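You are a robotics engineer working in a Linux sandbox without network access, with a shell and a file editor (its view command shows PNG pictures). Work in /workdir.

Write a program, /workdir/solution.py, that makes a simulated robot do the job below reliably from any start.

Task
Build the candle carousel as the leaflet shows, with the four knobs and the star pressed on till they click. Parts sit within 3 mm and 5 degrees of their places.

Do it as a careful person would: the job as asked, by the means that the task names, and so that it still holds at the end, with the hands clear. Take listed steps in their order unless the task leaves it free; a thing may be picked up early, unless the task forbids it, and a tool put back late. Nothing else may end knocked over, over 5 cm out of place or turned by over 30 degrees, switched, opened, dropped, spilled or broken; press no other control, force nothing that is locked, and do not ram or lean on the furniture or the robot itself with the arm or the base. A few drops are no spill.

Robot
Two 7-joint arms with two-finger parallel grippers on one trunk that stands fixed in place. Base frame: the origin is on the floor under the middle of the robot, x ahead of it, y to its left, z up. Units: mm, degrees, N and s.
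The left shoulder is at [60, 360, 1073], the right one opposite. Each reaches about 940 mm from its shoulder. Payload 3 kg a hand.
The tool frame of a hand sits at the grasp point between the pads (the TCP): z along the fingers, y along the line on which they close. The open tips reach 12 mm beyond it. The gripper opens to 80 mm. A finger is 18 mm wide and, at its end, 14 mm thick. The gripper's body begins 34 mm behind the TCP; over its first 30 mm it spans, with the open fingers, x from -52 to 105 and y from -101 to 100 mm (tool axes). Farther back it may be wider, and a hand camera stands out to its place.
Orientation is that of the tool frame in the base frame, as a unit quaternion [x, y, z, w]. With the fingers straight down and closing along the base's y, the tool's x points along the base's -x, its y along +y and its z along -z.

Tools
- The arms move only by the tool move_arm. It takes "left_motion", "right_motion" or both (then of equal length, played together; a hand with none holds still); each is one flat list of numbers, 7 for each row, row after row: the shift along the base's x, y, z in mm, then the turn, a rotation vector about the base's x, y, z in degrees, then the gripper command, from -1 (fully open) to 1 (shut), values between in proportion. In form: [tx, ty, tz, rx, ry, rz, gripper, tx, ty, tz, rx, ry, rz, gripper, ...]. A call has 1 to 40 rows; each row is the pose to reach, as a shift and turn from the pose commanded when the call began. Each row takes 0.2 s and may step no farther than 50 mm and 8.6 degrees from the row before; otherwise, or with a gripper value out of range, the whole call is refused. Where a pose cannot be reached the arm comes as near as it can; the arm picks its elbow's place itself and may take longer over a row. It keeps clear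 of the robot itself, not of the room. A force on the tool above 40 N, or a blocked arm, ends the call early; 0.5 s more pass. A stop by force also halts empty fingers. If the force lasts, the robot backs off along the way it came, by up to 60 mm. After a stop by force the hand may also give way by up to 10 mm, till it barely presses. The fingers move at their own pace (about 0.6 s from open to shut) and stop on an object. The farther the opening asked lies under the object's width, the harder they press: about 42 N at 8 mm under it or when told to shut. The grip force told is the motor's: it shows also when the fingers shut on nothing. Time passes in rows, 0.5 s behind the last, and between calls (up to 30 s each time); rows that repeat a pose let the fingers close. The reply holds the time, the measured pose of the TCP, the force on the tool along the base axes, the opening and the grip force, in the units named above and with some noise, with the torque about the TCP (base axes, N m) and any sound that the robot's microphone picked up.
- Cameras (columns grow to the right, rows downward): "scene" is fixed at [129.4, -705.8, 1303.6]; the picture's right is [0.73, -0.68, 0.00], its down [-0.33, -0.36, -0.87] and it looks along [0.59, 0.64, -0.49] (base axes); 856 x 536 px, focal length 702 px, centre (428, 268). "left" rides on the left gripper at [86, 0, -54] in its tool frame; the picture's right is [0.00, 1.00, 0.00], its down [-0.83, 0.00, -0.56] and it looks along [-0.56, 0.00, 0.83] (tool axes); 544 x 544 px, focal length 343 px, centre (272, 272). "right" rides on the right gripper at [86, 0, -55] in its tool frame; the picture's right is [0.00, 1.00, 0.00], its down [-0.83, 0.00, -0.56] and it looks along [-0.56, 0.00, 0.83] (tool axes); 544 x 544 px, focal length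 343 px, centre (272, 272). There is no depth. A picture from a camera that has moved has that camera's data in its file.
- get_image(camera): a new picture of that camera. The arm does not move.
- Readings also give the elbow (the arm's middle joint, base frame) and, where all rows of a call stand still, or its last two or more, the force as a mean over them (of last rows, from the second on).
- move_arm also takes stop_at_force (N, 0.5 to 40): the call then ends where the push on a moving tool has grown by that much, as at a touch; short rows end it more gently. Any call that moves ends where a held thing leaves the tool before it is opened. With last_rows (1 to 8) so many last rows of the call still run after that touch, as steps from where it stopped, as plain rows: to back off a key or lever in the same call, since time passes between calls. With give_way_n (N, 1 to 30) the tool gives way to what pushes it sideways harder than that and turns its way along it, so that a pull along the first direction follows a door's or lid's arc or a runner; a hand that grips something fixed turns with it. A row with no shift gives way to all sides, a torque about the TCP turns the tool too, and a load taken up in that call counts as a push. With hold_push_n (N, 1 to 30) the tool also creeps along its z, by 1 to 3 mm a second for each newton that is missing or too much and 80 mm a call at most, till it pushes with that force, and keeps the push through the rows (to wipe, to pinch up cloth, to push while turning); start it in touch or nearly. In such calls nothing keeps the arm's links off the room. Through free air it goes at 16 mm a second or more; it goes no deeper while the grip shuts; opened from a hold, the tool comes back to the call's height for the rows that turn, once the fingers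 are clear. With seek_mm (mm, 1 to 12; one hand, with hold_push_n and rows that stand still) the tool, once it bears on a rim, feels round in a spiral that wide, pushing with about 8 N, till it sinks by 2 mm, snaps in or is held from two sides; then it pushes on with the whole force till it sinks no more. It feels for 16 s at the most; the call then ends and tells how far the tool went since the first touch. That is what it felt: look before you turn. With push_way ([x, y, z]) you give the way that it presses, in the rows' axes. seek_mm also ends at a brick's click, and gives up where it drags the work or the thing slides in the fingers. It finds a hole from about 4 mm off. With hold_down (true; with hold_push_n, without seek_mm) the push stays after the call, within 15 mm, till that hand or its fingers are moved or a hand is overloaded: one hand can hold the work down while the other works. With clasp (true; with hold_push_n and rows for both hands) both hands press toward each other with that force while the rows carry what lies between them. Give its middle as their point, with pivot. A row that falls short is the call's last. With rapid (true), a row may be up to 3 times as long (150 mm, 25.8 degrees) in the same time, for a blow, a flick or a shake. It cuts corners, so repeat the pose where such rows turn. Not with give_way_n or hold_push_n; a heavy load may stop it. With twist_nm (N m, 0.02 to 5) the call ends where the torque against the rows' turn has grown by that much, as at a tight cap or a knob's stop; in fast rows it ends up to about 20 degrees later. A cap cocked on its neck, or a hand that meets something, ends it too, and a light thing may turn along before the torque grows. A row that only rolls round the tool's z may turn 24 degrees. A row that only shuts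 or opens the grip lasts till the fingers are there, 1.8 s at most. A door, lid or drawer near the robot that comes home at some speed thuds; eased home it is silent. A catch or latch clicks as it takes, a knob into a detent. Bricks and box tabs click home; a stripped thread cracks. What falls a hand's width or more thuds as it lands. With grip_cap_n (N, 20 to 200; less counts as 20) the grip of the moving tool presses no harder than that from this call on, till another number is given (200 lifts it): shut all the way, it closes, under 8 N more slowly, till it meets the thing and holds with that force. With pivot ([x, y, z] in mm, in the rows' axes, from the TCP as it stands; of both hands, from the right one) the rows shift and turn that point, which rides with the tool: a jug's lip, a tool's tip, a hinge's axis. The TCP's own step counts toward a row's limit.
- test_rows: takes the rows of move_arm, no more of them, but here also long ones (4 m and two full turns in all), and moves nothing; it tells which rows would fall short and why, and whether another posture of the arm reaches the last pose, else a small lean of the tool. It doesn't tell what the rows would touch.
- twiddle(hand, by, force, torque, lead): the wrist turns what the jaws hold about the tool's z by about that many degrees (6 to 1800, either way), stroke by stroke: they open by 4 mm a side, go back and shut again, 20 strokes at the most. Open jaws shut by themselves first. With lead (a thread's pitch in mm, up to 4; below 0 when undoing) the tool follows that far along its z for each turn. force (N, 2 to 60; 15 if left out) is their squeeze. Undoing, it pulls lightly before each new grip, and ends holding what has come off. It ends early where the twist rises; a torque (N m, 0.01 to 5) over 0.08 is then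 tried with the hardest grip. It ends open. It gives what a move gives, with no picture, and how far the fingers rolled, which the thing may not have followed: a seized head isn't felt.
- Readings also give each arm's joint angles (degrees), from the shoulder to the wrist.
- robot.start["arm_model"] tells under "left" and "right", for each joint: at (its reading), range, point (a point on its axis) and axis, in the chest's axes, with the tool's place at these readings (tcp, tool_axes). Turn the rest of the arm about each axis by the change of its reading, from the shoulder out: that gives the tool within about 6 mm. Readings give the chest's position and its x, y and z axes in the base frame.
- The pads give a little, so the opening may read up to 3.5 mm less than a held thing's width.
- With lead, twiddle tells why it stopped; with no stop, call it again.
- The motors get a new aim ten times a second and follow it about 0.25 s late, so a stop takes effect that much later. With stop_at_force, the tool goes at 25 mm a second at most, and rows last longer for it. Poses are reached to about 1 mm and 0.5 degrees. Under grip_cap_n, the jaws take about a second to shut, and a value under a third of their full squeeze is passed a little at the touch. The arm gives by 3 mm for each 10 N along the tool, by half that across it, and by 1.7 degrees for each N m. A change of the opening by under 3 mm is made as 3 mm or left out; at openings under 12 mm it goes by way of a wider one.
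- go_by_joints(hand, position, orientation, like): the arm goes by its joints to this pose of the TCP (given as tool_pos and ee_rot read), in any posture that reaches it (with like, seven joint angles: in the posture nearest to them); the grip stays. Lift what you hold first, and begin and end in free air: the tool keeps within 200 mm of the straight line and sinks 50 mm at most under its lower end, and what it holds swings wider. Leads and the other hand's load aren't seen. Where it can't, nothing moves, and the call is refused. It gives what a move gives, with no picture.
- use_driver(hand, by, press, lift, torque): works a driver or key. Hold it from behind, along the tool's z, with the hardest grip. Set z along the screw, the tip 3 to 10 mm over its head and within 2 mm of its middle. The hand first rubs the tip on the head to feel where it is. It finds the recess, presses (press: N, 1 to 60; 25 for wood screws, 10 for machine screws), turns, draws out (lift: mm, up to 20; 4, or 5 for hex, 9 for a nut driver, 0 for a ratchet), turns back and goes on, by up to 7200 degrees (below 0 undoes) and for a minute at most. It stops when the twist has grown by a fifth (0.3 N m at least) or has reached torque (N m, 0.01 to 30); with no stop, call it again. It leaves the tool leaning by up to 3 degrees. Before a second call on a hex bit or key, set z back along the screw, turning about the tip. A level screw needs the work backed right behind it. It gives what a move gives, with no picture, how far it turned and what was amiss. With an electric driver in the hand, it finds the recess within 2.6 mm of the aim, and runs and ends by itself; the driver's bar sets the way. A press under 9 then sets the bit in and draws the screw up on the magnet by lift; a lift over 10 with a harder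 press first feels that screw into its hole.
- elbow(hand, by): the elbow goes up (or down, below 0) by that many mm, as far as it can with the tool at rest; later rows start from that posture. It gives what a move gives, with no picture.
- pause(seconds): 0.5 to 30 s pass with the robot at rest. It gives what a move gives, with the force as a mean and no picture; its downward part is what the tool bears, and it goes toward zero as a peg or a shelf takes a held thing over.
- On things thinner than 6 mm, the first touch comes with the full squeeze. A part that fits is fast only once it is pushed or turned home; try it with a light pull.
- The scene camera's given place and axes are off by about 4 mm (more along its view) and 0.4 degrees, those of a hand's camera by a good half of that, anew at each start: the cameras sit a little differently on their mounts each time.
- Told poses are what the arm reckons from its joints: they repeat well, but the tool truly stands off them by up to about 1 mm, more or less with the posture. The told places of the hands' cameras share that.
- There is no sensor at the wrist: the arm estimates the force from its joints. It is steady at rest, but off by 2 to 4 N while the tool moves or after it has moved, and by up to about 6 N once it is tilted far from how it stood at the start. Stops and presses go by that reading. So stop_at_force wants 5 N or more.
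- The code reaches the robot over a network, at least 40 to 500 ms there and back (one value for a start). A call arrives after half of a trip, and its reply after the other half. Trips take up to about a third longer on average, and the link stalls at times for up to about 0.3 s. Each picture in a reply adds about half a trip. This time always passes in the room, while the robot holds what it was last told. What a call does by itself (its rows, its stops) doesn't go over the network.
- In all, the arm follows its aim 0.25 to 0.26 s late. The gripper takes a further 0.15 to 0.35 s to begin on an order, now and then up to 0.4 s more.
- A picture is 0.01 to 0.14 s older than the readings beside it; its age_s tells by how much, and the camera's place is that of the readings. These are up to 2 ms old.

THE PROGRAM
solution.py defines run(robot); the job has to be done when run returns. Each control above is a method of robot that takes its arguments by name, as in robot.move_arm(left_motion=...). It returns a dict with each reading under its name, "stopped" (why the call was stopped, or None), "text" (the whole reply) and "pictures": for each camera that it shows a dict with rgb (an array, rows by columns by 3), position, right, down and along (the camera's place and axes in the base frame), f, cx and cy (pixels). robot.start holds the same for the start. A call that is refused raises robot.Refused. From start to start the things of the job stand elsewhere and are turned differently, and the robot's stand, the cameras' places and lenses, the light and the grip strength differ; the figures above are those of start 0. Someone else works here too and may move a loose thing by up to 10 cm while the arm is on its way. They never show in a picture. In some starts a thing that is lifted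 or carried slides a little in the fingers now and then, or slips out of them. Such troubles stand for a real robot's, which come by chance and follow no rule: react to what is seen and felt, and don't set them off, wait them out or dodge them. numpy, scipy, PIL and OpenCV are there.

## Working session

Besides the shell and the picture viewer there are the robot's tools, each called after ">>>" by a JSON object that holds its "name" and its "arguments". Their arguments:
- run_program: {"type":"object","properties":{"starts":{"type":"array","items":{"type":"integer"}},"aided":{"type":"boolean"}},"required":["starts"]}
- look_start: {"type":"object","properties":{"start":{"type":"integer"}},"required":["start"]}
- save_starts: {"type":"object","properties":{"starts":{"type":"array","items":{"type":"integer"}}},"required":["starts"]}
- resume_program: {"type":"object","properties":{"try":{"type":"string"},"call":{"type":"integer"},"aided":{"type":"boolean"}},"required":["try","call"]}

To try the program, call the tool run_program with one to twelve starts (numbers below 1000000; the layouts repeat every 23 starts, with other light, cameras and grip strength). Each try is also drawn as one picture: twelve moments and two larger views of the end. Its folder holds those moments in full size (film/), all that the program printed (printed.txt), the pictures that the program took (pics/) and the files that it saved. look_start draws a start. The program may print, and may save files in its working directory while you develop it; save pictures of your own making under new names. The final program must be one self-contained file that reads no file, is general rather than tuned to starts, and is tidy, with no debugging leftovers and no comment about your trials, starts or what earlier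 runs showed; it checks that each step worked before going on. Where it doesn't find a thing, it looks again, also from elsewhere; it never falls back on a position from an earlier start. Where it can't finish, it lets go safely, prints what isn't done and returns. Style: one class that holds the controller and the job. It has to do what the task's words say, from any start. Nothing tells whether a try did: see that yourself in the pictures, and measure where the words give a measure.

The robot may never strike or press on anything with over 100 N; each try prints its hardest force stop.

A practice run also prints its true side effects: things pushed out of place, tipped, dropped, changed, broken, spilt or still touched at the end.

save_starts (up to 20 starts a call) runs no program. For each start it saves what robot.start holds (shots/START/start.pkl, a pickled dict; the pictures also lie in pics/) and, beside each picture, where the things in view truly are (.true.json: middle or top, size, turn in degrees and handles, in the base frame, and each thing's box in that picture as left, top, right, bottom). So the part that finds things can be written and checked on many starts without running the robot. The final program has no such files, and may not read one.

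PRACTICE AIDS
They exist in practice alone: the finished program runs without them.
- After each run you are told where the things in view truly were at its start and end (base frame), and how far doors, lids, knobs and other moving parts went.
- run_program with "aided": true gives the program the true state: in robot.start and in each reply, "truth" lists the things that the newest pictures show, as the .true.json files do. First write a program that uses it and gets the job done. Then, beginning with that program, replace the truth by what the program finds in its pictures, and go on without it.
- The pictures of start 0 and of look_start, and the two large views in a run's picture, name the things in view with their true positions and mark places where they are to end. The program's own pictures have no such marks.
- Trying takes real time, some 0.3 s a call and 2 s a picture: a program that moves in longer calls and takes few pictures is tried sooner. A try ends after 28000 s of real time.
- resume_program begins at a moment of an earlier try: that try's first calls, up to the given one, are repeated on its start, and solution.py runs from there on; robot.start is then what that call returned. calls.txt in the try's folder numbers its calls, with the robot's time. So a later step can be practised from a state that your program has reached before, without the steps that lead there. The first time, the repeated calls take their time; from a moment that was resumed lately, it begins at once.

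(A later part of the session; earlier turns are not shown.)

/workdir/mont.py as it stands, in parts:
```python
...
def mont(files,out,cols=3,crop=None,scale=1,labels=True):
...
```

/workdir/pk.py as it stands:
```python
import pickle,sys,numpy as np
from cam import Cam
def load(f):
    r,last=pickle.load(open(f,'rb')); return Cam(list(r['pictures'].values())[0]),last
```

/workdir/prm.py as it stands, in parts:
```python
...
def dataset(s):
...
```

```bash
cd /workdir && cat src/a_head.py src/b_shapes.py src/c_parts.py src/d_vision.py
```

```text
"""Builds the candle carousel in the order of its leaflet.

Parts are found by colour in the hand cameras' pictures and measured by fitting their outlines.
Grasps and ways are chosen for clearance against a model of everything on the table.
Lengths are in mm, angles in degrees, and a pose is a 4 x 4 matrix.
"""
from itertools import product
from types import SimpleNamespace as Record

import cv2
import numpy as np
from scipy import ndimage
from scipy.spatial.transform import Rotation

UP = np.array([0.0, 0.0, 1.0])


# ---------------------------------------------------------------- poses

def pose(place=(0, 0, 0), turn=(0, 0, 0)):
    """A pose from a place and a rotation vector (or rotation matrix)."""
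    out = np.eye(4)
    out[:3, 3] = place
    out[:3, :3] = turn if np.ndim(turn) == 2 else cv2.Rodrigues(np.radians(np.array(turn, float)))[0]
    return out


def inverse(a):
    return pose(-a[:3, 3] @ a[:3, :3], a[:3, :3].T)


def apply(a, points):
    return np.asarray(points, float) @ a[:3, :3].T + a[:3, 3]


def shifted(a, by):
    return pose(a[:3, 3] + by, a[:3, :3])


def turn_of(matrix):
    return Rotation.from_matrix(matrix[:3, :3]).as_rotvec(degrees=True)


def unit(v):
    return v / np.maximum(np.linalg.norm(v, axis=-1, keepdims=True), 1e-9)


def length(v):
    return float(np.linalg.norm(v))


def angle(a, b):
    return float(np.degrees(np.arccos(np.clip(unit(a) @ unit(b), -1, 1))))


def heading(v):
    return float(np.degrees(np.arctan2(v[1], v[0])))


def toward(azimuth):
    return np.array([np.cos(np.radians(azimuth)), np.sin(np.radians(azimuth)), 0.0])


def wrap(degrees):
    return (degrees + 180) % 360 - 180


def swing(a, b):
    """The shortest rotation (as a vector) that takes direction a to b."""
    axis = np.cross(a, b)
    return unit(axis if length(axis) > 1e-6 else np.cross(a, [0.6, 0.8, 0.0])) * angle(a, b)


def standing(place, yaw=0.0):
    return pose(place, (0, 0, yaw))


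# ---------------------------------------------------------------- shapes

CELL, RIM = 0.25, 12.0


def distance_table(outline):
    """Signed distances to a polygon on a grid, and the grid's corner."""
    corner = outline.min(0) - RIM
    size = np.ceil((outline.max(0) + RIM - corner) / CELL).astype(int) + 1
    inside = np.zeros(size[::-1], np.uint8)
    cv2.fillPoly(inside, [np.round((outline - corner) / CELL * 16).astype(np.int32)], 1, shift=4)
    table = cv2.distanceTransform(1 - inside, cv2.DIST_L2, 5) - cv2.distanceTransform(inside, cv2.DIST_L2, 5)
    return (table + 1) * CELL, corner


def along(a, b, step):
    count = max(int(round(length(b - a) / step)), 1)
    return a + np.outer((np.arange(count) + 0.5) / count, b - a)


def edge_rows(points, tangent, side_a, side_b, span):
    """Edge samples: point, tangent, the normals of the two faces that meet there, length stood for."""
    columns = [np.broadcast_to(c, points.shape) for c in (points, tangent, side_a, side_b)]
    return np.column_stack(columns + [np.full(len(points), span)])


def lathe(profile, colour, at=(0, 0, 0), step=1.5):
    """A turned piece; profile lists (radius, height) from the bottom outward and up."""
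    profile = np.array(profile, float)
    sides = unit(np.diff(profile, axis=0))
    normals = sides[:, ::-1] * [1, -1]

    def ring(radius, height, angles):
        return np.column_stack([radius * np.cos(angles), radius * np.sin(angles), np.full(len(angles), height)])

    rows, skin = [], []
    for i, (a, b) in enumerate(zip(profile, profile[1:])):
        count = int(np.clip(2 * np.pi * max(a[0], b[0]) / step, 32, 240))
        angles, half = np.arange(count) * 2 * np.pi / count, np.pi / count
        if abs(sides[i, 1]) > 0.05:
            for point in along(a, b, step):
                rows.append(edge_rows(ring(*point, angles), ring(*sides[i], angles), ring(*normals[i], angles - half),
                                      ring(*normals[i], angles + half), min(length(b - a), step)))
        if i and normals[i - 1] @ sides[i] < 0:
            rows.append(edge_rows(ring(*a, angles), ring(1, 0, angles + np.pi / 2), ring(*normals[i - 1], angles),
                                  ring(*normals[i], angles), a[0] * 2 * half))
        spacing = 4.0 if profile[:, 0].max() < 30 else 7.0
        for point in along(a, b, spacing) if length(b - a) < 2 else np.vstack([along(a, b, spacing), b]):
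            count = max(int(2 * np.pi * point[0] / spacing), 5)
            skin.append(ring(*point, np.arange(count) * 2 * np.pi / count))
    whole = np.vstack([profile, profile[::-1] * [-1, 1]]) if profile[0, 0] == 0 else profile
    return make_piece(rows, skin, whole, None, colour, pose(at))


def plate(outline, low, high, colour, frame=None, step=1.5):
    """A flat piece; outline runs anticlockwise in its frame's x and y, low and high bound its z."""
    outline = np.array(outline, float)
    corners = np.column_stack([outline, np.zeros(len(outline))])
    sides = unit(np.roll(corners, -1, 0) - corners)
    normals = np.cross(sides, UP)
    rows, skin = [], []
    for i, (a, b) in enumerate(zip(corners, np.roll(corners, -1, 0))):
        for height, face in ((low, -UP), (high, UP)):
            points = along(a, b, step) + height * UP
            rows.append(edge_rows(points, sides[i], normals[i], face, length(b - a) / len(points)))
            skin.append(along(a, b, 5.0) + height * UP)
        if normals[i - 1] @ sides[i] < 0:
            rows.append(edge_rows(along(a + low * UP, a + high * UP, step), UP, normals[i - 1], normals[i], step))
    grid = np.mgrid[tuple(slice(a, b, 7.0) for a, b in zip(outline.min(0), outline.max(0)))].reshape(2, -1).T
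    skin += [[[*p, high]] for p in grid if cv2.pointPolygonTest(outline.astype(np.float32), tuple(p), False) > 0]
    return make_piece(rows, skin, outline, (low, high), colour, np.eye(4) if frame is None else frame)


def make_piece(rows, skin, outline, bounds, colour, frame):
    rows = np.vstack(rows)
    rows[:, :12] = (rows[:, :12].reshape(-1, 3) @ frame[:3, :3].T).reshape(-1, 12)
    rows[:, :3] += frame[:3, 3]
    table, corner = distance_table(outline)
    return Record(rows=rows, skin=apply(frame, np.vstack(skin)), table=table, corner=corner, bounds=bounds,
                  colour=colour, into=inverse(frame))


def make_shape(*pieces):
    """Joins pieces, leaving out the edges and surface points that lie inside another piece."""
    shape = Record(pieces=pieces)
    rows = np.vstack([np.column_stack([p.rows, np.full(len(p.rows), COLOURS.index(p.colour))]) for p in pieces])
    rows = rows[distance(shape, rows[:, :3]) > -0.4]
    skin = np.vstack([p.skin for p in pieces])
    shape.skin = skin[distance(shape, skin) > -0.4]
    shape.point, shape.tangent, shape.side_a, shape.side_b = rows[:, :12].reshape(-1, 4, 3).transpose(1, 0, 2).copy()
    shape.span, shape.colour = rows[:, 12], rows[:, 13].astype(int)
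    shape.sharp = (shape.side_a * shape.side_b).sum(1) < 0.85
    shape.middle = (skin.min(0) + skin.max(0)) / 2
    shape.radius = np.linalg.norm(skin - shape.middle, axis=1).max() + 1
    return shape


def distance(shape, points):
    """Signed distance from points in the shape's frame to its surface."""
    best = np.full(len(points), 1e3)
    for piece in shape.pieces:
        local = apply(piece.into, points)
        flat = local[:, :2] if piece.bounds else np.column_stack([np.hypot(local[:, 0], local[:, 1]), local[:, 2]])
        cells = (flat - piece.corner) / CELL
        kept = np.clip(np.round(cells), 0, np.array(piece.table.shape[::-1]) - 1).astype(int)
        beyond = np.hypot(*(cells - kept).T) * CELL
        here = piece.table[kept[:, 1], kept[:, 0]] + np.where(beyond > CELL, 0.7 * beyond, 0)
        if piece.bounds:
            here = np.maximum(here, np.maximum(piece.bounds[0] - local[:, 2], local[:, 2] - piece.bounds[1]))
        best = np.minimum(best, here)
    return best


def hidden(shape, points, eye, margin):
    """Which points the shape hides from the eye (all in the shape's frame)."""
    way = unit(eye - points)
    nearest = ((shape.middle - points) * way).sum(1)
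    room = shape.radius ** 2 - ((shape.middle - points) ** 2).sum(1) + nearest ** 2
    half = np.sqrt(np.maximum(room, 0))
    gone, end = np.maximum(nearest - half, 0.8), np.minimum(nearest + half, np.linalg.norm(eye - points, axis=1))
    out = np.zeros(len(points), bool)
    live = np.flatnonzero(gone < end)
    for count in range(30):
        if not len(live):
            break
        gap = distance(shape, points[live] + gone[live, None] * way[live])
        out[live[gap < margin]] = True
        gone[live] += np.maximum(gap, 1.0 + 0.15 * count)
        live = live[(gap >= margin) & (gone[live] < end[live])]
    return out


def arc(centre, radius, first, last, count):
    angles = np.radians(np.linspace(first, last, count))
    return [(centre[0] + radius * np.cos(a), centre[1] + radius * np.sin(a)) for a in angles]


def tube(inner, outer, low, high, colour, at=(0, 0, 0)):
    return lathe([(inner, low), (outer, low), (outer, high), (inner, high)] + [(inner, low)] * (inner > 0), colour, at)


COLOURS = ["any", "red", "green", "white", "wood", "brass", "brown", "dark", "blue", "table"]
TABLE, MAT = 740.0, 8.0
PAD = dict(x1=10.16,y1=9.3,z2=-6.46,y2=7.98,tip=10.01,back=-5.33)


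def pad_edges(opening):
    """The straight edges of both finger pads that the hand's camera sees, in the tool frame."""
    rows = []
    P=PAD
    for s in (1, -1):
        for a, b, out in (((8.7, 9, P['tip']), (8.7, 3, P['tip']), UP), ((P['x1'], P['y1'], -5), (P['x1'], P['y1'], 7), (0, s, 0)),
                          ((6, P['y2'], P['z2']), (-7, P['y2'], P['z2']), (0, s, 0)),
                          ((-8.7, 9.5, P['back']), (-8.7, 3, P['back']), (-1, 0, 0))):
            a, b = (np.add(end, (0, opening / 2, 0)) * (1, s, 1) for end in (a, b))
            eye, out = unit(CAMERA[:3, 3] - a), 0.1 * np.array(out)
            rows.append(edge_rows(along(a, b, 0.7), unit(b - a), out + eye, out - eye, 0.7))
    rows = np.vstack(rows)
    return Record(pieces=(), point=rows[:, :3], tangent=rows[:, 3:6], side_a=rows[:, 6:9], side_b=rows[:, 9:12],
                  span=rows[:, 12], colour=np.full(len(rows), COLOURS.index("dark")), sharp=np.ones(len(rows), bool))


CAMERA = pose((85.7, 0, -54), (0, -34.24, 0)) @ pose(turn=(0, 0, 90))


# ---------------------------------------------------------------- pictures

def project(view, points):
    local = apply(view.into, points)
    return view.centre + view.f * local[..., :2] / np.maximum(local[..., 2:], 1.0)


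def rays(view, pixels):
    flat = (np.asarray(pixels, float) - view.centre) / view.f
    return unit(np.concatenate([flat, np.ones(flat.shape[:-1] + (1,))], -1) @ view.pose[:3, :3].T)


def on_level(view, pixels, height):
    way = rays(view, pixels)
    return view.pose[:3, 3] + way * (height - view.pose[2, 3]) / np.minimum(way[..., 2:], -1e-3)


def sample(image, pixels):
    grid = pixels.reshape(-1, 2).astype(np.float32)
    padded = np.pad(grid, ((0, -len(grid) % 512), (0, 0))).reshape(-1, 512, 2)
    values = cv2.remap(image, padded, None, cv2.INTER_LINEAR, borderMode=cv2.BORDER_REPLICATE)
    return values.reshape((-1,) + image.shape[2:])[:len(grid)].reshape(pixels.shape[:-1] + image.shape[2:])


def in_frame(view, pixels, margin=3):
    return ((pixels > margin) & (pixels < np.array(view.rgb.shape[1::-1]) - 1 - margin)).all(-1)


def make_view(picture, camera, blockers=()):
    """A picture with its camera's pose, and the (shape, pose) pairs of the hand that block its sight."""
    smooth = cv2.GaussianBlur(picture["rgb"].astype(np.float32), (0, 0), 0.7)
    red, green, blue = cv2.split(np.log(smooth + 25))
    contrast = cv2.merge([(red + green + blue) / 3, 1.6 * (red - green), 1.6 * (green - blue)])
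    return Record(rgb=picture["rgb"], smooth=smooth, contrast=contrast, pose=camera, into=inverse(camera),
                  f=picture["f"], centre=np.array([picture["cx"], picture["cy"]]) - 0.5, blockers=list(blockers),
                  colours=None)


def visible_edges(shape, where, view, others=(), most=260):
    """The shape's edge samples that the view should show: index, and whether each is on the outline."""
    eye = apply(inverse(where), view.pose[:3, 3])
    sight = eye - shape.point
    front_a, front_b = (shape.side_a * sight).sum(1) > 0, (shape.side_b * sight).sum(1) > 0
    outline = front_a != front_b
    index = np.flatnonzero(outline | (front_a & front_b & shape.sharp))
    index = index[in_frame(view, project(view, apply(where, shape.point[index])))]
    share = max(len(index) / (2 * most), 1)
    index = index[(np.arange(len(index)) * 0.618034 % 1) * share < 1]
    if shape.pieces:
        index = index[~hidden(shape, shape.point[index], eye, -0.3)]
    for other, place in list(others) + view.blockers:
        into = inverse(place)
        index = index[~hidden(other, apply(into @ where, shape.point[index]), apply(into, view.pose[:3, 3]), 0.3)]
    return Record(index=index, outline=outline[index], share=share)


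def match_edges(shape, where, view, edges, reach, pivot):
    """Looks across each edge sample for the picture's edge: its offset in pixels, the trust in it, the
    offset's change with a shift and turn of the shape, and the length of edge (pixels) that the sample stands for."""
    index, turn = edges.index, where[:3, :3]
    points = apply(where, shape.point[index])
    sight = points - view.pose[:3, 3]
    outward = (shape.side_a[index] + shape.side_b[index]) @ turn.T
    tangent = shape.tangent[index] @ turn.T
    across = np.cross(tangent, sight)
    across *= np.where((across * outward).sum(1) < 0, -1, 1)[:, None]
    across = np.where(shape.sharp[index, None], across, np.cross(sight, np.cross(outward, sight)))
    across = across @ view.pose[:3, :3]
    across /= np.maximum(np.hypot(across[:, 0], across[:, 1]), 1e-9)[:, None]
    normal, depth = across[:, :2], sight @ view.pose[:3, 2]
    pull = across @ view.pose[:3, :3].T * (view.f / depth)[:, None]
    slope = np.column_stack([pull, np.radians(np.cross(points - pivot, pull))])

    steps = np.arange(-np.ceil(2.2 * reach) - 1.5, np.ceil(2.2 * reach) + 1.6, 0.5 if reach < 3 else 1.0)
    spots = project(view, points)[:, None] + steps[:, None] * normal[:, None]
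    side = normal[:, None, ::-1] * [0.7, -0.7]
    seen = sample(view.contrast, spots + side) + sample(view.contrast, spots - side)
    strength = np.linalg.norm(seen[:, 2:] - seen[:, :-2], axis=2) / (4 * (steps[1] - steps[0]))
    before, here, after = strength[:, :-2], strength[:, 1:-1], strength[:, 2:]
    offset = steps[2:-2] + (steps[1] - steps[0]) * np.clip(
        0.5 * (before - after) / np.minimum(before - 2 * here + after, -1e-6), -0.5, 0.5)
    weight = ((here >= before) & (here > after)) * here ** 2 / (here ** 2 + 0.045 ** 2)
    if view.colours is not None:
        inner = np.clip(np.round(spots[:, 2:-2] - 2 * normal[:, None]).astype(int), 0,
                        np.array(view.rgb.shape[1::-1]) - 1)
        weight *= 0.15 + 0.85 * view.colours[shape.colour[index, None], inner[..., 1], inner[..., 0]]
    weight *= np.exp(-0.5 * (offset / reach) ** 2)
    keen = weight ** 2 * np.sqrt(here)
    offset = (keen * offset).sum(1) / (keen.sum(1) + 1e-12)
    extent = shape.span[index] * view.f / depth * np.linalg.norm(np.cross(tangent, unit(sight)), axis=1)
    return offset, weight.max(1), slope, extent * edges.share * np.where(edges.outline, 1.0, 0.6)


def fit(shape, start, views, slack, others=(), reaches=(5, 3, 1.8, 1.0), pivot=None, axes=None, prior=None):
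    """Fits the shape's edges to the views. slack: how far it may shift along and turn about the given axes.
    Gives the pose, the share of its edges that were found, a score, and the doubt left in the six figures."""
    prior = start if prior is None else prior
    pivot = shape.middle if pivot is None else np.array(pivot, float)
    frame = np.kron(np.eye(2), np.eye(3) if axes is None else axes)
    stiff = np.zeros((7, 7))
    stiff[:6, :6], stiff[6, 6] = frame @ np.diag(1 / np.square(np.array(slack, float))) @ frame.T, 1 / 0.25 ** 2
    where, bleed, normal = start, 0.0, stiff
    found = total = 0.0
    for stage, reach in enumerate(reaches):
        if stage != len(reaches) - 1 or not stage:
            edges = [visible_edges(shape, where, view, others) for view in views]
        for _ in range(3):
            centre = apply(where, pivot)
            away = np.r_[centre - apply(prior, pivot), turn_of(where[:3, :3] @ prior[:3, :3].T), bleed]
            normal, pull, found, total = stiff.copy(), -stiff @ away, 0.0, 0.0
            for view, seen in zip(views, edges):
                if len(seen.index):
                    offset, trust, slope, extent = match_edges(shape, where, view, seen, reach, centre)
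                    slope = np.column_stack([slope, seen.outline])
                    weight = trust * extent / (8 * (0.2 + 0.25 * reach) ** 2)
                    normal += slope.T @ (slope * weight[:, None])
                    pull += slope.T @ (weight * (offset - bleed * seen.outline))
                    found, total = found + trust @ extent, total + extent.sum()
            step = np.linalg.solve(normal, pull)
            where = pose(centre + step[:3], step[3:6]) @ pose(-centre) @ where
            bleed += step[6]
    doubt = np.sqrt(np.diag(frame.T @ np.linalg.inv(normal)[:6, :6] @ frame))
    return Record(pose=where, share=found / max(total, 30.0), score=found - 0.3 * total, seen=total, doubt=doubt)
```

```bash
cd /workdir && cat prm.py dv.py dev.py build.py t4.py mont.py solution.py
```

```text
from dv import *
def base(q):
    P=[lathe([(0,0),(q['R'],0),(q['R'],q['h']-2),(q['R']-2,q['h']),(0,q['h'])],'brown')]
    h=q['h']
    P.append(lathe([(0,h),(q['br'],h),(q['br'],q['bh']),(4.8,q['bh']),(3.3,q['bh']-1.5),(3.3,h+1),(0,h+1)],'brass'))
    for k in range(4):
        P.append(lathe([(0,h),(q['sr'],h),(q['sr'],q['sh']),(5.8,q['sh']),(q['si'],q['sh']-1.5),(q['si'],h+.5),(0,h+.5)],'red',q['sR']*toward(45+90*k)))
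        P.append(lathe([(0,h),(q['dr'],h),(q['dr'],h+q['dh']),(q['cr'],h+q['dh']),(q['cr'],q['ch']),(q['ci']+1,q['ch']),(q['ci'],q['ch']-1),(q['ci'],h+2),(0,h+2)],'brass',q['cR']*toward(90*k)))
    return make_shape(*P)
Q=dict(base=dict(R=101,h=18,br=12,bh=36,sr=12,sh=32,si=4.3,sR=72,dr=16,dh=2,cr=10.3,ch=34,ci=7.3,cR=83))
def cal(pic):
    v=make_view(pic,CAMERA); sh=pad_edges(80)
    r=max((fit(sh,pose(CAMERA[:3,:3]@[dx,dy,0]),[v],(2.,2.,2.,.2,.2,.2),pivot=CAMERA[:3,3],prior=np.eye(4)) for dx,dy in product((-2.5,0,2.5),repeat=2)),key=lambda r:r.score)
    return r
def toolpose(l,h): return pose(l[h+'_tool_pos'],Rotation.from_quat(l[h+'_ee_rot']).as_matrix())
def finger(w):
    return make_shape(*[plate(np.array([(w/2,12),(w/2+14,12),(w/2+15,-7),(w/2+26,-34),(w/2+8,-34),(w/2,-7)][::-s])*[s,1],-10.5,10.5,'any',pose(turn=[[0,0,1],[1,0,0],[0,1,0]])) for s in(1,-1)])
def dataset(s):
    D=pickle.load(open(f'runs/006_start{s}/data.pkl','rb')); d=D['start']; V=[]; M={}; w={}
    for h in('left','right'):
        vs=[make_view(e['pic'],CAMERA) for e in D['S'] if e['h']==h and e['tag']=='survey']
        r=cal(D['S'][0 if h=='left' else 7]['pic']); r=fit(pad_edges(80),r.pose,vs,(2.,2.,2.,.2,.2,.2),pivot=CAMERA[:3,3],prior=np.eye(4),reaches=(3,1.5,1))
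        M[h]=inverse(r.pose)@CAMERA; w[h]=d['pictures'][h]['position']-(toolpose(d,h)@CAMERA)[:3,3]
    for e in D['S']:
        h=e['h']
        if h=='scene': continue
        T=shifted(told(e['pic']),-w[h])@inverse(CAMERA)
        v=make_view(e['pic'],T@M[h],[(finger(round(e['last'][h+'_grip_width'])),T)]); v.tool=T; v.h=h; v.tag=e['tag']; v.w=e['last'][h+'_grip_width']; V.append(v)
    return Record(V=V,M=M,w=w,truth=d['truth'])
def metric(sh,items,reach=1.0):
    t=0;n=0
    for W,vs in items:
        for v in vs:
            e=visible_edges(sh,W,v,most=500)
            if len(e.index):
                o,tr,sl,ex=match_edges(sh,W,v,e,reach,W[:3,3]); t+=tr@ex; n+=ex.sum()
    return (t-0.3*n)/len(items),t/n
def tune(make,q,items,slack,steps=(1,.5,.25),keys=None):
    for st in steps:
        sh=make(q); items=[(fit(sh,W,vs,slack,reaches=(2,1.2,1)).pose,vs) for W,vs in items]
        reach=max(1,st*1.5); best=metric(sh,items,reach)[0]
        for k in keys or q:
            for sg in(1,-1):
                moved=False
                while True:
                    q2=dict(q); q2[k]=round(q[k]+sg*st,2); m=metric(make(q2),items,reach)[0]
                    if m>best: best=m;q=q2;moved=True
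                    else: break
                if moved: break
        print(q,metric(make(q),items),flush=True)
    return q,items
def pillar(q):
    return make_shape(lathe([(0,0),(3,0),(4,1),(4,q['a']),(9,q['a']),(9,q['b']),(q['n'],q['c']),(q['m'],q['d']),(q['n'],q['e']),(9,q['f']),(q['r2'],q['g2']),(q['n'],q['g']),(q['m'],q['h']),(q['n'],q['i']),(9,q['j']),(9,q['k']),(4,q['k']),(4,127),(3,128),(0,128)],'wood'))
Q['pillar']=dict(a=14,b=24,n=6,m=8.5,c=28,d=31,e=35,f=50,r2=8,g2=66,g=82,h=85.5,i=89,j=94,k=111)
def tree(q):
    return make_shape(lathe([(0,11),(3.4,11),(3.4,1.2),(4.6,0),(q['t'],0),(q['t'],q['a']),(0,q['a'])],'brown'),lathe([(0,q['a']),(q['r1'],q['a']),(q['r1'],q['b']),(q['n1'],q['c']),(q['r2'],q['c']),(q['r2'],q['d']),(q['n2'],q['e']),(q['r3'],q['e']),(0.4,54),(0,54)],'green'))
Q['tree']=dict(t=8.5,a=13,r1=12.4,b=23,n1=8,c=26,r2=9.8,d=33,n2=4.5,e=36,r3=7)
def candle(q): return make_shape(lathe([(0,0),(6,0),(7,1),(7,q['a']),(q['r'],q['b']),(0,q['b'])],'red'))
Q['candle']=dict(a=54,b=60,r=3)
def knob(q): return make_shape(lathe([(0,9),(4.2,9),(4.2,1),(q['c'],0),(q['r'],0)]+arc((0,q['a']),q['r'],0,90,8),'wood'))
Q['knob']=dict(r=9,a=11,c=5.2)
def spindle(q): return make_shape(lathe([(0,0),(2,0),(3,1),(3,q['a']),(4,q['a']),(4,q['c']),(q['t'],q['c']+1),(q['t'],165),(1.5,166),(0,166)],'any'),tube(0,11,q['a'],q['b'],'brass'))
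Q['spindle']=dict(a=14,b=20,c=132,t=2.5)
def turntable(q):
    return make_shape(lathe([(4.5,1.5),(6,0),(48,0),(48,q['h']),(4.5,q['h'])],'white'),lathe([(4.5,q['h']),(q['r'],q['h']),(q['r'],26),(q['i'],26),(q['i'],q['h'])],'wood'),
      *[lathe([(0,q['h']),(3,q['h']),(3,q['p']-1),(2,q['p']),(0,q['p'])],'wood',q['R']*toward(q['y']+120*k)) for k in range(3)])
Q['turntable']=dict(h=6,r=10,i=4.5,p=17,R=33,y=0)
def brace(q):
    return make_shape(tube(q['ci'],q['cr'],0,q['H'],'red'),*[p for k in range(4) for p in (tube(q['ei'],q['er'],0,q['eh'],'red',q['R']*toward(90*k)),plate([(10,-q['w']),(q['R']-7,-q['w']),(q['R']-7,q['w']),(10,q['w'])],0,q['h'],'red',standing((0,0,0),90*k)))])
Q['brace']=dict(ci=5,cr=14,H=16,ei=4.4,er=11,eh=10,R=70.7,w=7.5,h=10)
def fan(q):
    return make_shape(tube(q['i'],q['r'],0,q['H'],'wood'),*[plate([(10,-q['w0']),(q['L']-3,-q['w1']),(q['L'],3-q['w1']),(q['L'],q['w1']-3),(q['L']-3,q['w1']),(10,q['w0'])],-q['t'],q['t'],'wood',standing((0,0,q['z']),36*k)@pose(turn=(q['a']*2,0,0))) for k in range(10)])
Q['fan']=dict(i=2.9,r=11.5,H=22,w0=3.5,w1=16,L=83,t=1.5,z=13,a=14)
def star(q):
    o=[(q['R'] if k%2==0 else q['r'])*toward(90+36*k)[:2] for k in range(10)]
    return make_shape(lathe([(0,9),(2.6,9),(2.6,1.2),(3.8,0),(q['s'],0),(q['s'],q['a']),(0,q['b'])],'brass'),plate(o,-q['t'],q['t'],'brass',pose((0,0,q['h']),(90,0,0))))
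Q['star']=dict(R=15,r=6.6,s=8,a=13,b=19,t=2,h=24)
from lib import *
import pickle
from mont import mont
def told(p): 
    U,_,V=np.linalg.svd(np.array([p['right'],p['down'],p['along']]).T); return pose(p['position'],U@V)
def draw(view,items,k=4,crop=None,others=(),pad=15,size=None):
    """items: list of (shape,pose); returns magnified crop with edge samples"""
    pts=[]
    for sh,w in items:
        e=visible_edges(sh,w,view,others,most=600); pts.append((project(view,apply(w,sh.point[e.index])),e.outline))
    allp=np.vstack([p for p,_ in pts])
    if crop is None:
        if not len(allp): allp=np.array([[0,0],[543,543.]])
        lo=np.maximum(allp.min(0)-pad,0).astype(int); hi=(allp.max(0)+pad).astype(int)
    else: lo,hi=np.array(crop[:2]),np.array(crop[2:])
    im=view.rgb[lo[1]:hi[1],lo[0]:hi[0]]
    if size: k=size/max(im.shape[:2])
    im=cv2.resize(im,None,fx=k,fy=k,interpolation=cv2.INTER_CUBIC)
    for p,o in pts:
        for q,oo in zip(p,o):
            cv2.circle(im,tuple(np.round(((q-lo+0.5)*k-0.5)*8).astype(int)),7,(0,255,255) if oo else (255,0,255),-1,cv2.LINE_AA,3)
    return im
import numpy as np, pickle
from scipy.spatial.transform import Rotation as Rot
D=Rot.from_quat([0,1,0,0])
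def ori(az,tilt,up=False):
    """fingers point along azimuth az (deg) leaning tilt from straight down; up: camera on the far/upper side"""
    R=Rot.from_euler('z',az,degrees=True)*Rot.from_euler('y',-tilt,degrees=True)*D
    return R*Rot.from_euler('z',180,degrees=True) if up else R
class Dev:
    def __init__(s,robot):
        s.r=robot; s.last=dict(robot.start); s.g={'left':-1,'right':-1}
        s.cmd={h:s.pose(h) for h in s.g}
    def pose(s,h): return np.array(s.last[h+'_tool_pos']), Rot.from_quat(s.last[h+'_ee_rot'])
    def brief(s,h,tag=''):
        r=s.last
        ex=[k for k in r if not any(k.endswith(e) for e in('tool_pos','ee_rot','_force','torque','width','angles','elbow',"z of",'position','axes')) and k not in('stopped','text','time_s','truth','pictures')]
        print(tag,h,'t',r['time_s'],r[h+'_tool_pos'],'F',r[h+'_force'],'w',r[h+'_grip_width'],r[h+'_finger_force'],'stop',r['stopped'],{k:r[k] for k in ex})
    def goto(s,h,p=None,R=None,g=None,step=40,hold=0,rv=None,**kw):
        p0,R0=s.cmd[h]
        if p is None:p=p0
        if R is None:R=R0
        if g is not None:s.g[h]=g
        d=np.array(p,float)-p0
        if rv is None: rv=np.degrees((R*R0.inv()).as_rotvec())
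        n=int(max(np.ceil(np.linalg.norm(d)/step),np.ceil(np.linalg.norm(rv)/8),1))
        rows=[]
        for i in range(1,n+1+hold): k=min(i/n,1); rows+=list(d*k)+list(np.array(rv)*k)+[s.g[h]]
        r=s.r.move_arm(**{h+'_motion':[float(x) for x in rows]},**kw)
        s.last=r
        s.cmd[h]=(np.array(p,float),R)
        if r['stopped'] or kw or np.linalg.norm(s.pose(h)[0]-p)>3: s.cmd[h]=s.pose(h)
        return r
    def roll(s,h,deg):
        p0,R0=s.cmd[h]; z=R0.apply([0,0,1])
        s.goto(h,R=R0*Rot.from_euler('z',deg,degrees=True),rv=z*deg)
    def snap(s,h,name=None):
        r=s.r.get_image(camera=h)
        if name: pickle.dump((r,{k:v for k,v in s.last.items() if k!='pictures'}),open(name+'.pkl','wb'))
        return r
import glob
def text(skip=()): return ''.join(open(f).read() for f in sorted(glob.glob('/workdir/src/*.py')) if not any(k in f for k in skip))
if __name__=='__main__':
    t=text(); open('/workdir/lib.py','w').write(t)
from prm import *
import prm
from pk import load
d=pickle.load(open('shots/0/start.pkl','rb'))
M={h:inverse(cal(d['pictures'][h]).pose)@CAMERA for h in('left','right')}
w={h:d['pictures'][h]['position']-(toolpose(d,h)@CAMERA)[:3,3] for h in M}
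def view(f):
    r,l=pickle.load(open(f,'rb')); h=list(r['pictures'])[0]; p=r['pictures'][h]
    T=shifted(told(p),-w[h])@inverse(CAMERA); v=make_view(p,T@M[h],[(finger(round(l[h+'_grip_width'])),T)]); v.l=l; v.tool=T; return v
if __name__=='__main__':
  ims=[]
  for n,h,dz in(('pillar','right',102),('tree','left',34),('candle','right',44),('knob','right',19.5)):
    f=getattr(prm,n); sh=f(Q[n]); items=[]
    s=view(f'runs/005_start0/{n}_side.pkl'); T=toolpose(s.l,h); s.blockers.append((finger(round(s.l[h+'_grip_width'])),T))
    r=fit(sh,pose(T[:3,3]-dz*UP),[s],(3,3,3,2,2,.01)); items.append((r.pose,[s]))
    u=view(f'runs/005_start0/{n}_under.pkl'); T2=toolpose(u.l,h); u.blockers.append((finger(round(s.l[h+'_grip_width'])),T2))
    r2=fit(sh,T2@inverse(T)@r.pose,[u],(3,3,3,2,2,2)); items.append((r2.pose,[u]))
    print(n,(r.pose[:3,3]-T[:3,3]).round(1),r.share,r2.share)
    q,items=tune(f,Q[n],items,(1,1,1,1,1,1),steps=(.5,.25))
    ims+=[draw(vs[0],[(f(q),W)],size=600 if i==0 else 300,pad=6) for i,(W,vs) in enumerate(items)]
  from PIL import Image
  H=max(i.shape[0] for i in ims); Image.fromarray(np.hstack([np.pad(i,((0,H-i.shape[0]),(0,0),(0,0))) for i in ims])).save('v/m.png')
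import sys
from PIL import Image, ImageDraw
def mont(files,out,cols=3,crop=None,scale=1,labels=True):
    ims=[]
    for f in files:
        im=Image.open(f).convert('RGB') if isinstance(f,str) else Image.fromarray(f)
        if crop: im=im.crop(crop)
        if scale!=1: im=im.resize((int(im.width*scale),int(im.height*scale)),Image.LANCZOS)
        if labels and isinstance(f,str): ImageDraw.Draw(im).text((3,3),'/'.join(f.split('/')[-3:]),fill=(255,255,0))
        ims.append(im)
    w=max(i.width for i in ims);h=max(i.height for i in ims)
    rows=(len(ims)+cols-1)//cols
    W=Image.new('RGB',(w*min(cols,len(ims)),h*rows))
    for j,i in enumerate(ims): W.paste(i,((j%cols)*w,(j//cols)*h))
    W.save(out)
if __name__=='__main__':
    import argparse
    a=argparse.ArgumentParser();a.add_argument('f',nargs='+');a.add_argument('-o',default='v/m.png');a.add_argument('-c',type=int,default=3);a.add_argument('-s',type=float,default=1);a.add_argument('-x')
    a=a.parse_args()
    mont(a.f,a.o,a.c,tuple(map(int,a.x.split(','))) if a.x else None,a.s)
import sys; sys.path.insert(0,'/workdir')
from dev import *
def run(robot):
    d=Dev(robot); S=[]
    B=[t for t in robot.start['truth'] if t['name']=='carousel base'][0]['centre']
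    def snap(h,tag):
        r=d.snap(h); S.append(dict(tag=tag,h=h,pic=r['pictures'][h],truth=r['truth'],last={k:v for k,v in d.last.items() if k not in('pictures','truth')}))
    d.goto('left',[560,400,1000],ori(0,0)); d.goto('right',[560,-400,1000],ori(0,0))
    for h,s in(('left',1),('right',-1)):
        for p,az in(((580,s*420+B[1]),0),((720,s*420+B[1]),-s*15),((730,s*170+B[1]),0),((580,s*130+B[1]),s*10)):
            d.goto(h,[*p,990],ori(az,0)); snap(h,'survey')
        for dx,dy,z,az,t,g in((-60,s*50,880,-s*25,5,0),(-20,s*70,870,-s*70,10,0.6),(-80,0,850,0,15,-1)):
            d.goto(h,[B[0]+dx,B[1]+dy,970],ori(az,t),g=g) if False else None
            d.goto(h,[min(B[0]+dx,740),B[1]+dy*.5,z+20],ori(az,t),g=g,hold=3); snap(h,'base')
        d.goto(h,[580,B[1]+s*60,990],ori(0,0)); d.goto(h,[500,s*450,1050])
    snap('scene','survey')
    pickle.dump(dict(S=S,start=dict(robot.start)),open('data.pkl','wb'))
```

View /workdir/start0/pics/000_scene.png

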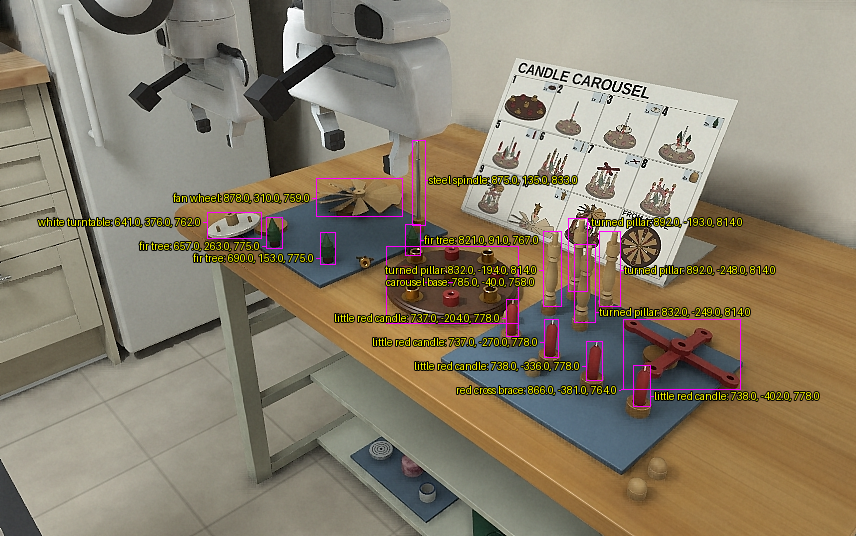

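```bash
cd /workdir && python -c "
from prm import *
D=dataset(8)
mont([v.rgb for v in D.V if v.tag=='survey'],'v/m.png',4,scale=0.9)
for t in D.truth: print({k:v for k,v in t.items() if k not in ('box',)})
" | cut -c1-260
```

```text
{'name': 'carousel base', 'centre': [691.0, 62.0, 758.0], 'size': [202.0, 202.0, 36.0], 'yaw': -92.0, 'tilt': 0, 'foot_top_z': [740.0, 776.0]}
{'name': 'steel spindle', 'centre': [810.0, 261.0, 833.0], 'size': [22.0, 22.0, 166.0], 'yaw': -88.0, 'tilt': 0, 'foot_top_z': [750.0, 916.0]}
{'name': 'white turntable', 'centre': [581.0, 426.0, 768.0], 'size': [96.0, 96.0, 26.0], 'yaw': 135.0, 'tilt': 14, 'foot_top_z': [739.0, 796.0]}
{'name': 'fir tree', 'centre': [688.0, 185.0, 755.0], 'size': [25.0, 25.0, 54.0], 'yaw': -11.0, 'tilt': 77, 'foot_top_z': [732.0, 778.0]}
{'name': 'fir tree', 'centre': [584.0, 318.0, 775.0], 'size': [25.0, 25.0, 54.0], 'yaw': 131.0, 'tilt': 0, 'foot_top_z': [748.0, 802.0]}
{'name': 'fir tree', 'centre': [645.0, 222.0, 775.0], 'size': [25.0, 25.0, 54.0], 'yaw': 2.0, 'tilt': 0, 'foot_top_z': [748.0, 802.0]}
{'name': 'turned pillar', 'centre': [872.0, -115.0, 814.0], 'size': [18.0, 18.0, 128.0], 'yaw': -96.0, 'tilt': 0, 'foot_top_z': [750.0, 878.0]}
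{'name': 'turned pillar', 'centre': [867.0, -169.0, 814.0], 'size': [18.0, 18.0, 128.0], 'yaw': -96.0, 'tilt': 0, 'foot_top_z': [750.0, 878.0]}
{'name': 'turned pillar', 'centre': [812.0, -109.0, 814.0], 'size': [18.0, 18.0, 128.0], 'yaw': -96.0, 'tilt': 0, 'foot_top_z': [750.0, 878.0]}
{'name': 'turned pillar', 'centre': [807.0, -164.0, 814.0], 'size': [18.0, 18.0, 128.0], 'yaw': -96.0, 'tilt': 0, 'foot_top_z': [750.0, 878.0]}
{'name': 'red cross brace', 'centre': [811.0, -281.0, 764.0], 'size': [164.0, 164.0, 16.0], 'yaw': -51.0, 'tilt': 0, 'foot_top_z': [756.0, 772.0]}
{'name': 'little red candle', 'centre': [717.0, -110.0, 778.0], 'size': [14.0, 14.0, 60.0], 'yaw': -96.0, 'tilt': 0, 'foot_top_z': [748.0, 808.0]}
{'name': 'little red candle', 'centre': [710.0, -175.0, 778.0], 'size': [14.0, 14.0, 60.0], 'yaw': -96.0, 'tilt': 0, 'foot_top_z': [748.0, 808.0]}
{'name': 'little red candle', 'centre': [704.0, -241.0, 778.0], 'size': [14.0, 14.0, 60.0], 'yaw': -96.0, 'tilt': 0, 'foot_top_z': [748.0, 808.0]}
{'name': 'little red candle', 'centre': [698.0, -307.0, 778.0], 'size': [14.0, 14.0, 60.0], 'yaw': -96.0, 'tilt': 0, 'foot_top_z': [748.0, 808.0]}
{'name': 'fan wheel', 'centre': [838.0, 447.0, 759.0], 'size': [166.0, 165.0, 22.0], 'yaw': 110.0, 'tilt': 1, 'foot_top_z': [746.0, 773.0]}
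```

View /workdir/v/m.png

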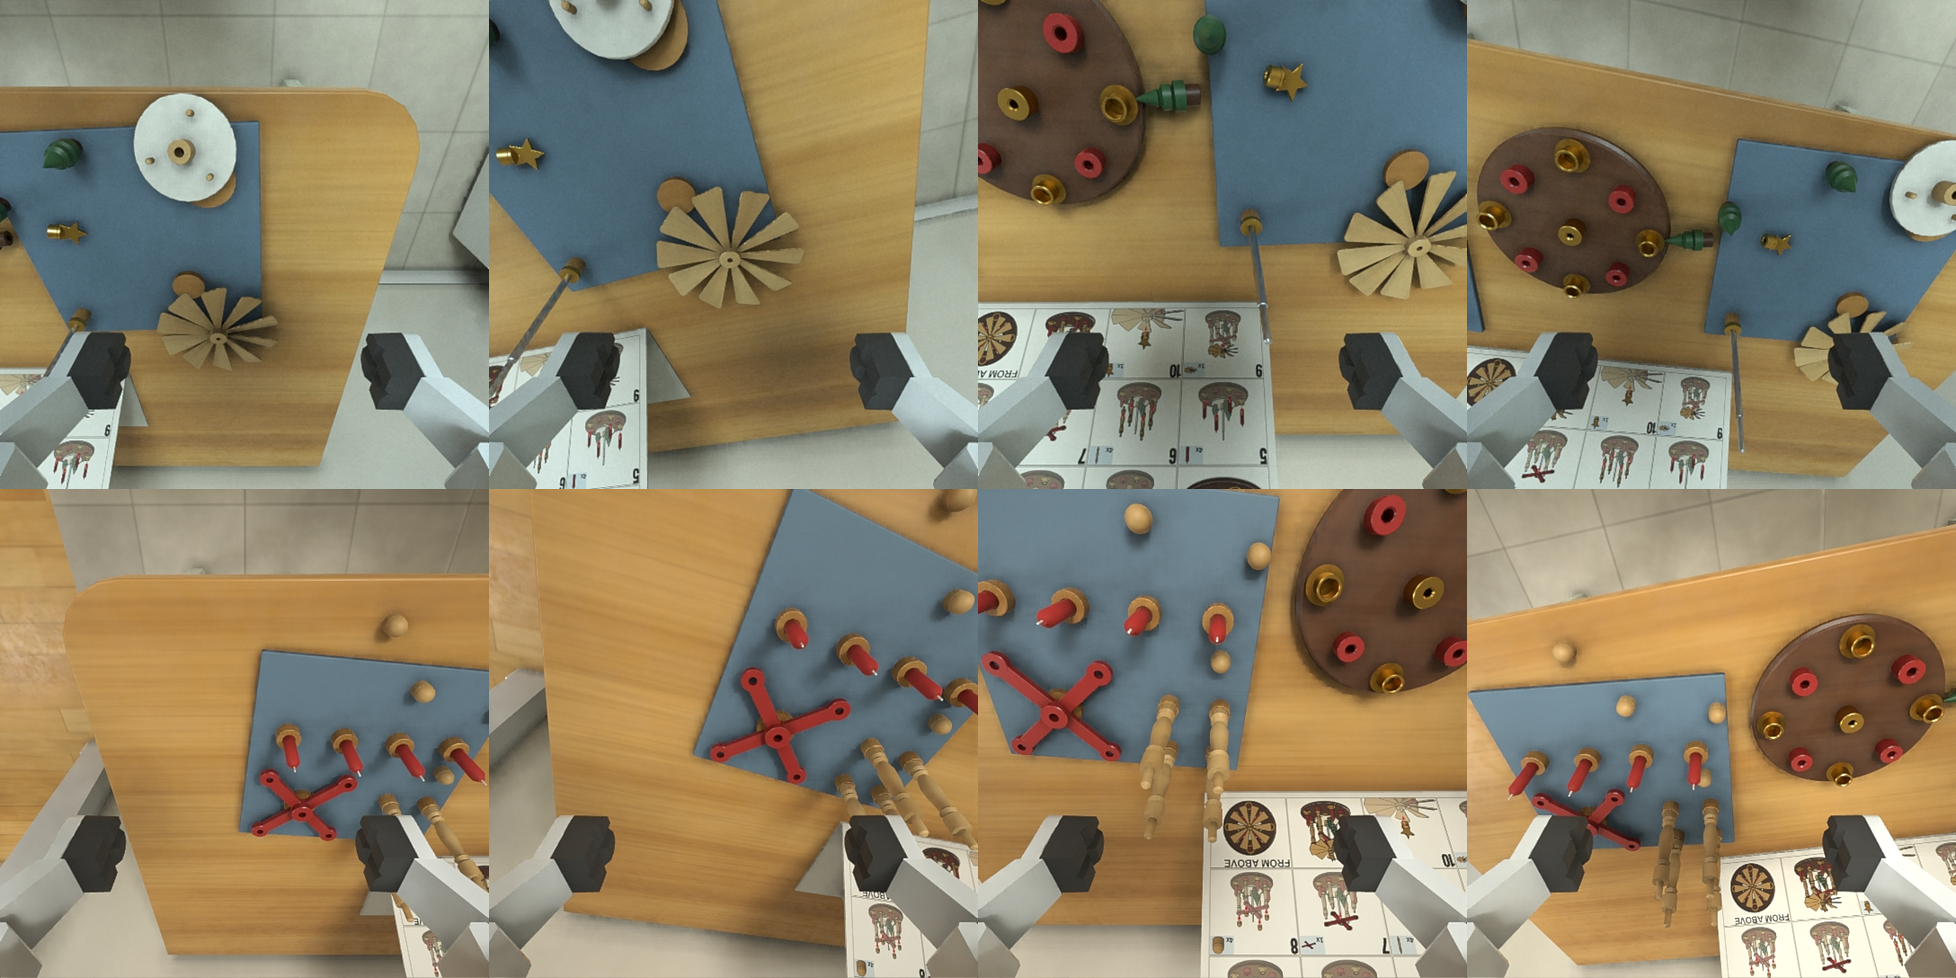

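```bash
cd /workdir && ls v runs runs/003_start0/pics | head -80; cat rect.py; python -c "
import pickle
d=pickle.load(open('shots/0/start.pkl','rb'))
import pprint; pprint.pprint(d['arm_model'],width=200); print([k for k in d])"
```

```text
runs:
003_start0
004_start0
005_start0
006_start1
006_start11
006_start19
006_start2
006_start22
006_start4
006_start5
006_start8

runs/003_start0/pics:
000_left.json
000_left.png
000_right.json
000_right.png
000_scene.json
000_scene.png
003_right.json
003_right.png
006_right.json
006_right.png
008_right.json
008_right.png
013_right.json
013_right.png
018_right.json
018_right.png
022_right.json
022_right.png
026_left.json
026_left.png
028_left.json
028_left.png
032_left.json
032_left.png
036_left.json
036_left.png

v:
leaf.png
m.png
m2.png
sc0.png
sc1.png
from pk import *; import cv2
from PIL import Image,ImageDraw
def rect(c,O,U,V,ur,vr,k=8,grid=5):
    us=np.arange(ur[0],ur[1],1/k); vs=np.arange(vr[1],vr[0],-1/k)
    P=O+us[None,:,None]*np.array(U)+vs[:,None,None]*np.array(V)
    q=(c.proj(P)-0.5).astype(np.float32)
    im=cv2.remap(c.rgb,q[...,0],q[...,1],cv2.INTER_CUBIC)
    im=(255*(im/255.)**.7).astype(np.uint8)
    I=Image.fromarray(im); d=ImageDraw.Draw(I)
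    for u in range(-200,200,grid):
        for v in range(-200,200,grid):
            x=(u-ur[0])*k;y=(vr[1]-v)*k
            d.ellipse([x-1,y-1,x+1,y+1],fill=(0,255,255) if (u%10 or v%10) else (255,0,255))
    for u in range(-200,200,10): d.text(((u-ur[0])*k-4,0),str(u),fill=(255,255,0)); d.text((0,(vr[1]-u)*k-5),str(u),fill=(255,255,0))
    return np.array(I)
if __name__=='__main__':
    from mont import mont
    def side(n,h,ur,vr,k):
        c,l=load(f'runs/005_start0/{n}_side.pkl'); return rect(c,np.array(l[h+'_tool_pos']),[1,0,0],[0,0,1],ur,vr,k)
    a=np.hstack([side('spindle','left',(-18,18),(-120,60),7),side('pillar','right',(-18,18),(-130,50),7)])
    b=np.hstack([side('tree','left',(-20,20),(-40,30),9),side('candle','right',(-20,20),(-50,20),9),side('knob','right',(-20,20),(-35,35),9)])
    c=np.vstack([side('turn','left',(-60,60),(-35,0),9),side('fan','left',(-60,60),(-35,0),9)])
    Image.fromarray(np.hstack([a,np.vstack([b,c])[:a.shape[0]]])).save('v/m.png')
{'left': {'at': [12.69, 1.08, 5.6, 129.94, -0.16, 48.97, 18.3],
          'axis': [[0.0, 0.0, -1.0], [0.2196, 0.9756, 0.0], [-0.0183, 0.0041, -0.9998], [0.3137, 0.9495, -0.0018], [-0.7161, 0.2378, 0.6563], [0.3154, 0.949, 0.0003], [-0.0003, -0.0002, 1.0]],
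          'point': [[60.0, 360.0, 0.0], [60.0, 360.0, 0.0], [65.8, 358.7, 315.9], [144.1, 332.8, 314.4], [470.5, 224.6, 124.6], [470.5, 224.6, 124.6], [554.1, 196.9, 17.7]],
          'range': [[-164.0, 164.0], [-99.0, 99.0], [-164.0, 164.0], [6.0, 174.0], [-164.0, 164.0], [-33.0, 179.0], [-209.0, 119.0]],
          'slides': [False, False, False, False, False, False, False],
          'tcp': [554.1, 196.9, -82.3],
          'tool_axes': [[-1.0, 0.0015, -0.0003], [0.0015, 1.0, 0.0002], [0.0003, 0.0002, -1.0]]},
 'right': {'at': [11.48, -13.9, 7.49, 132.54, 2.06, 61.31, 17.8],
           'axis': [[0.0, 0.0, 1.0], [-0.1991, 0.98, 0.0], [-0.2354, -0.0478, 0.9707], [-0.3213, 0.9465, -0.0313], [0.835, 0.2676, -0.4809], [-0.3051, 0.9523, 0.0002], [-0.0009, -0.0001, -1.0]],
           'point': [[60.0, -360.0, 0.0], [60.0, -360.0, 0.0], [-14.4, -375.1, 306.7], [61.3, -348.8, 326.4], [418.8, -231.1, 214.0], [418.8, -231.1, 214.0], [502.5, -204.3, 106.9]],
           'range': [[-164.0, 164.0], [-99.0, 99.0], [-164.0, 164.0], [6.0, 174.0], [-164.0, 164.0], [-33.0, 179.0], [-209.0, 119.0]],
           'slides': [False, False, False, False, False, False, False],
           'tcp': [502.4, -204.3, 6.9],
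           'tool_axes': [[-1.0, 0.0007, 0.0009], [0.0007, 1.0, -0.0001], [-0.0009, -0.0001, -1.0]]}}
['stopped', 'text', 'time_s', 'left_tool_pos', 'left_ee_rot', 'left_force', 'left_ft_torque', 'left_grip_width', 'left_finger_force', 'left_joint angles', 'left_elbow', 'right_tool_pos', 'right_ee_rot', 'right_force', 'right_ft_torque', 'right_grip_width', 'right_finger_force', 'right_joint angles', 'right_elbow', 'chest position', 'chest axes', 'pictures', 'arm_model']
```

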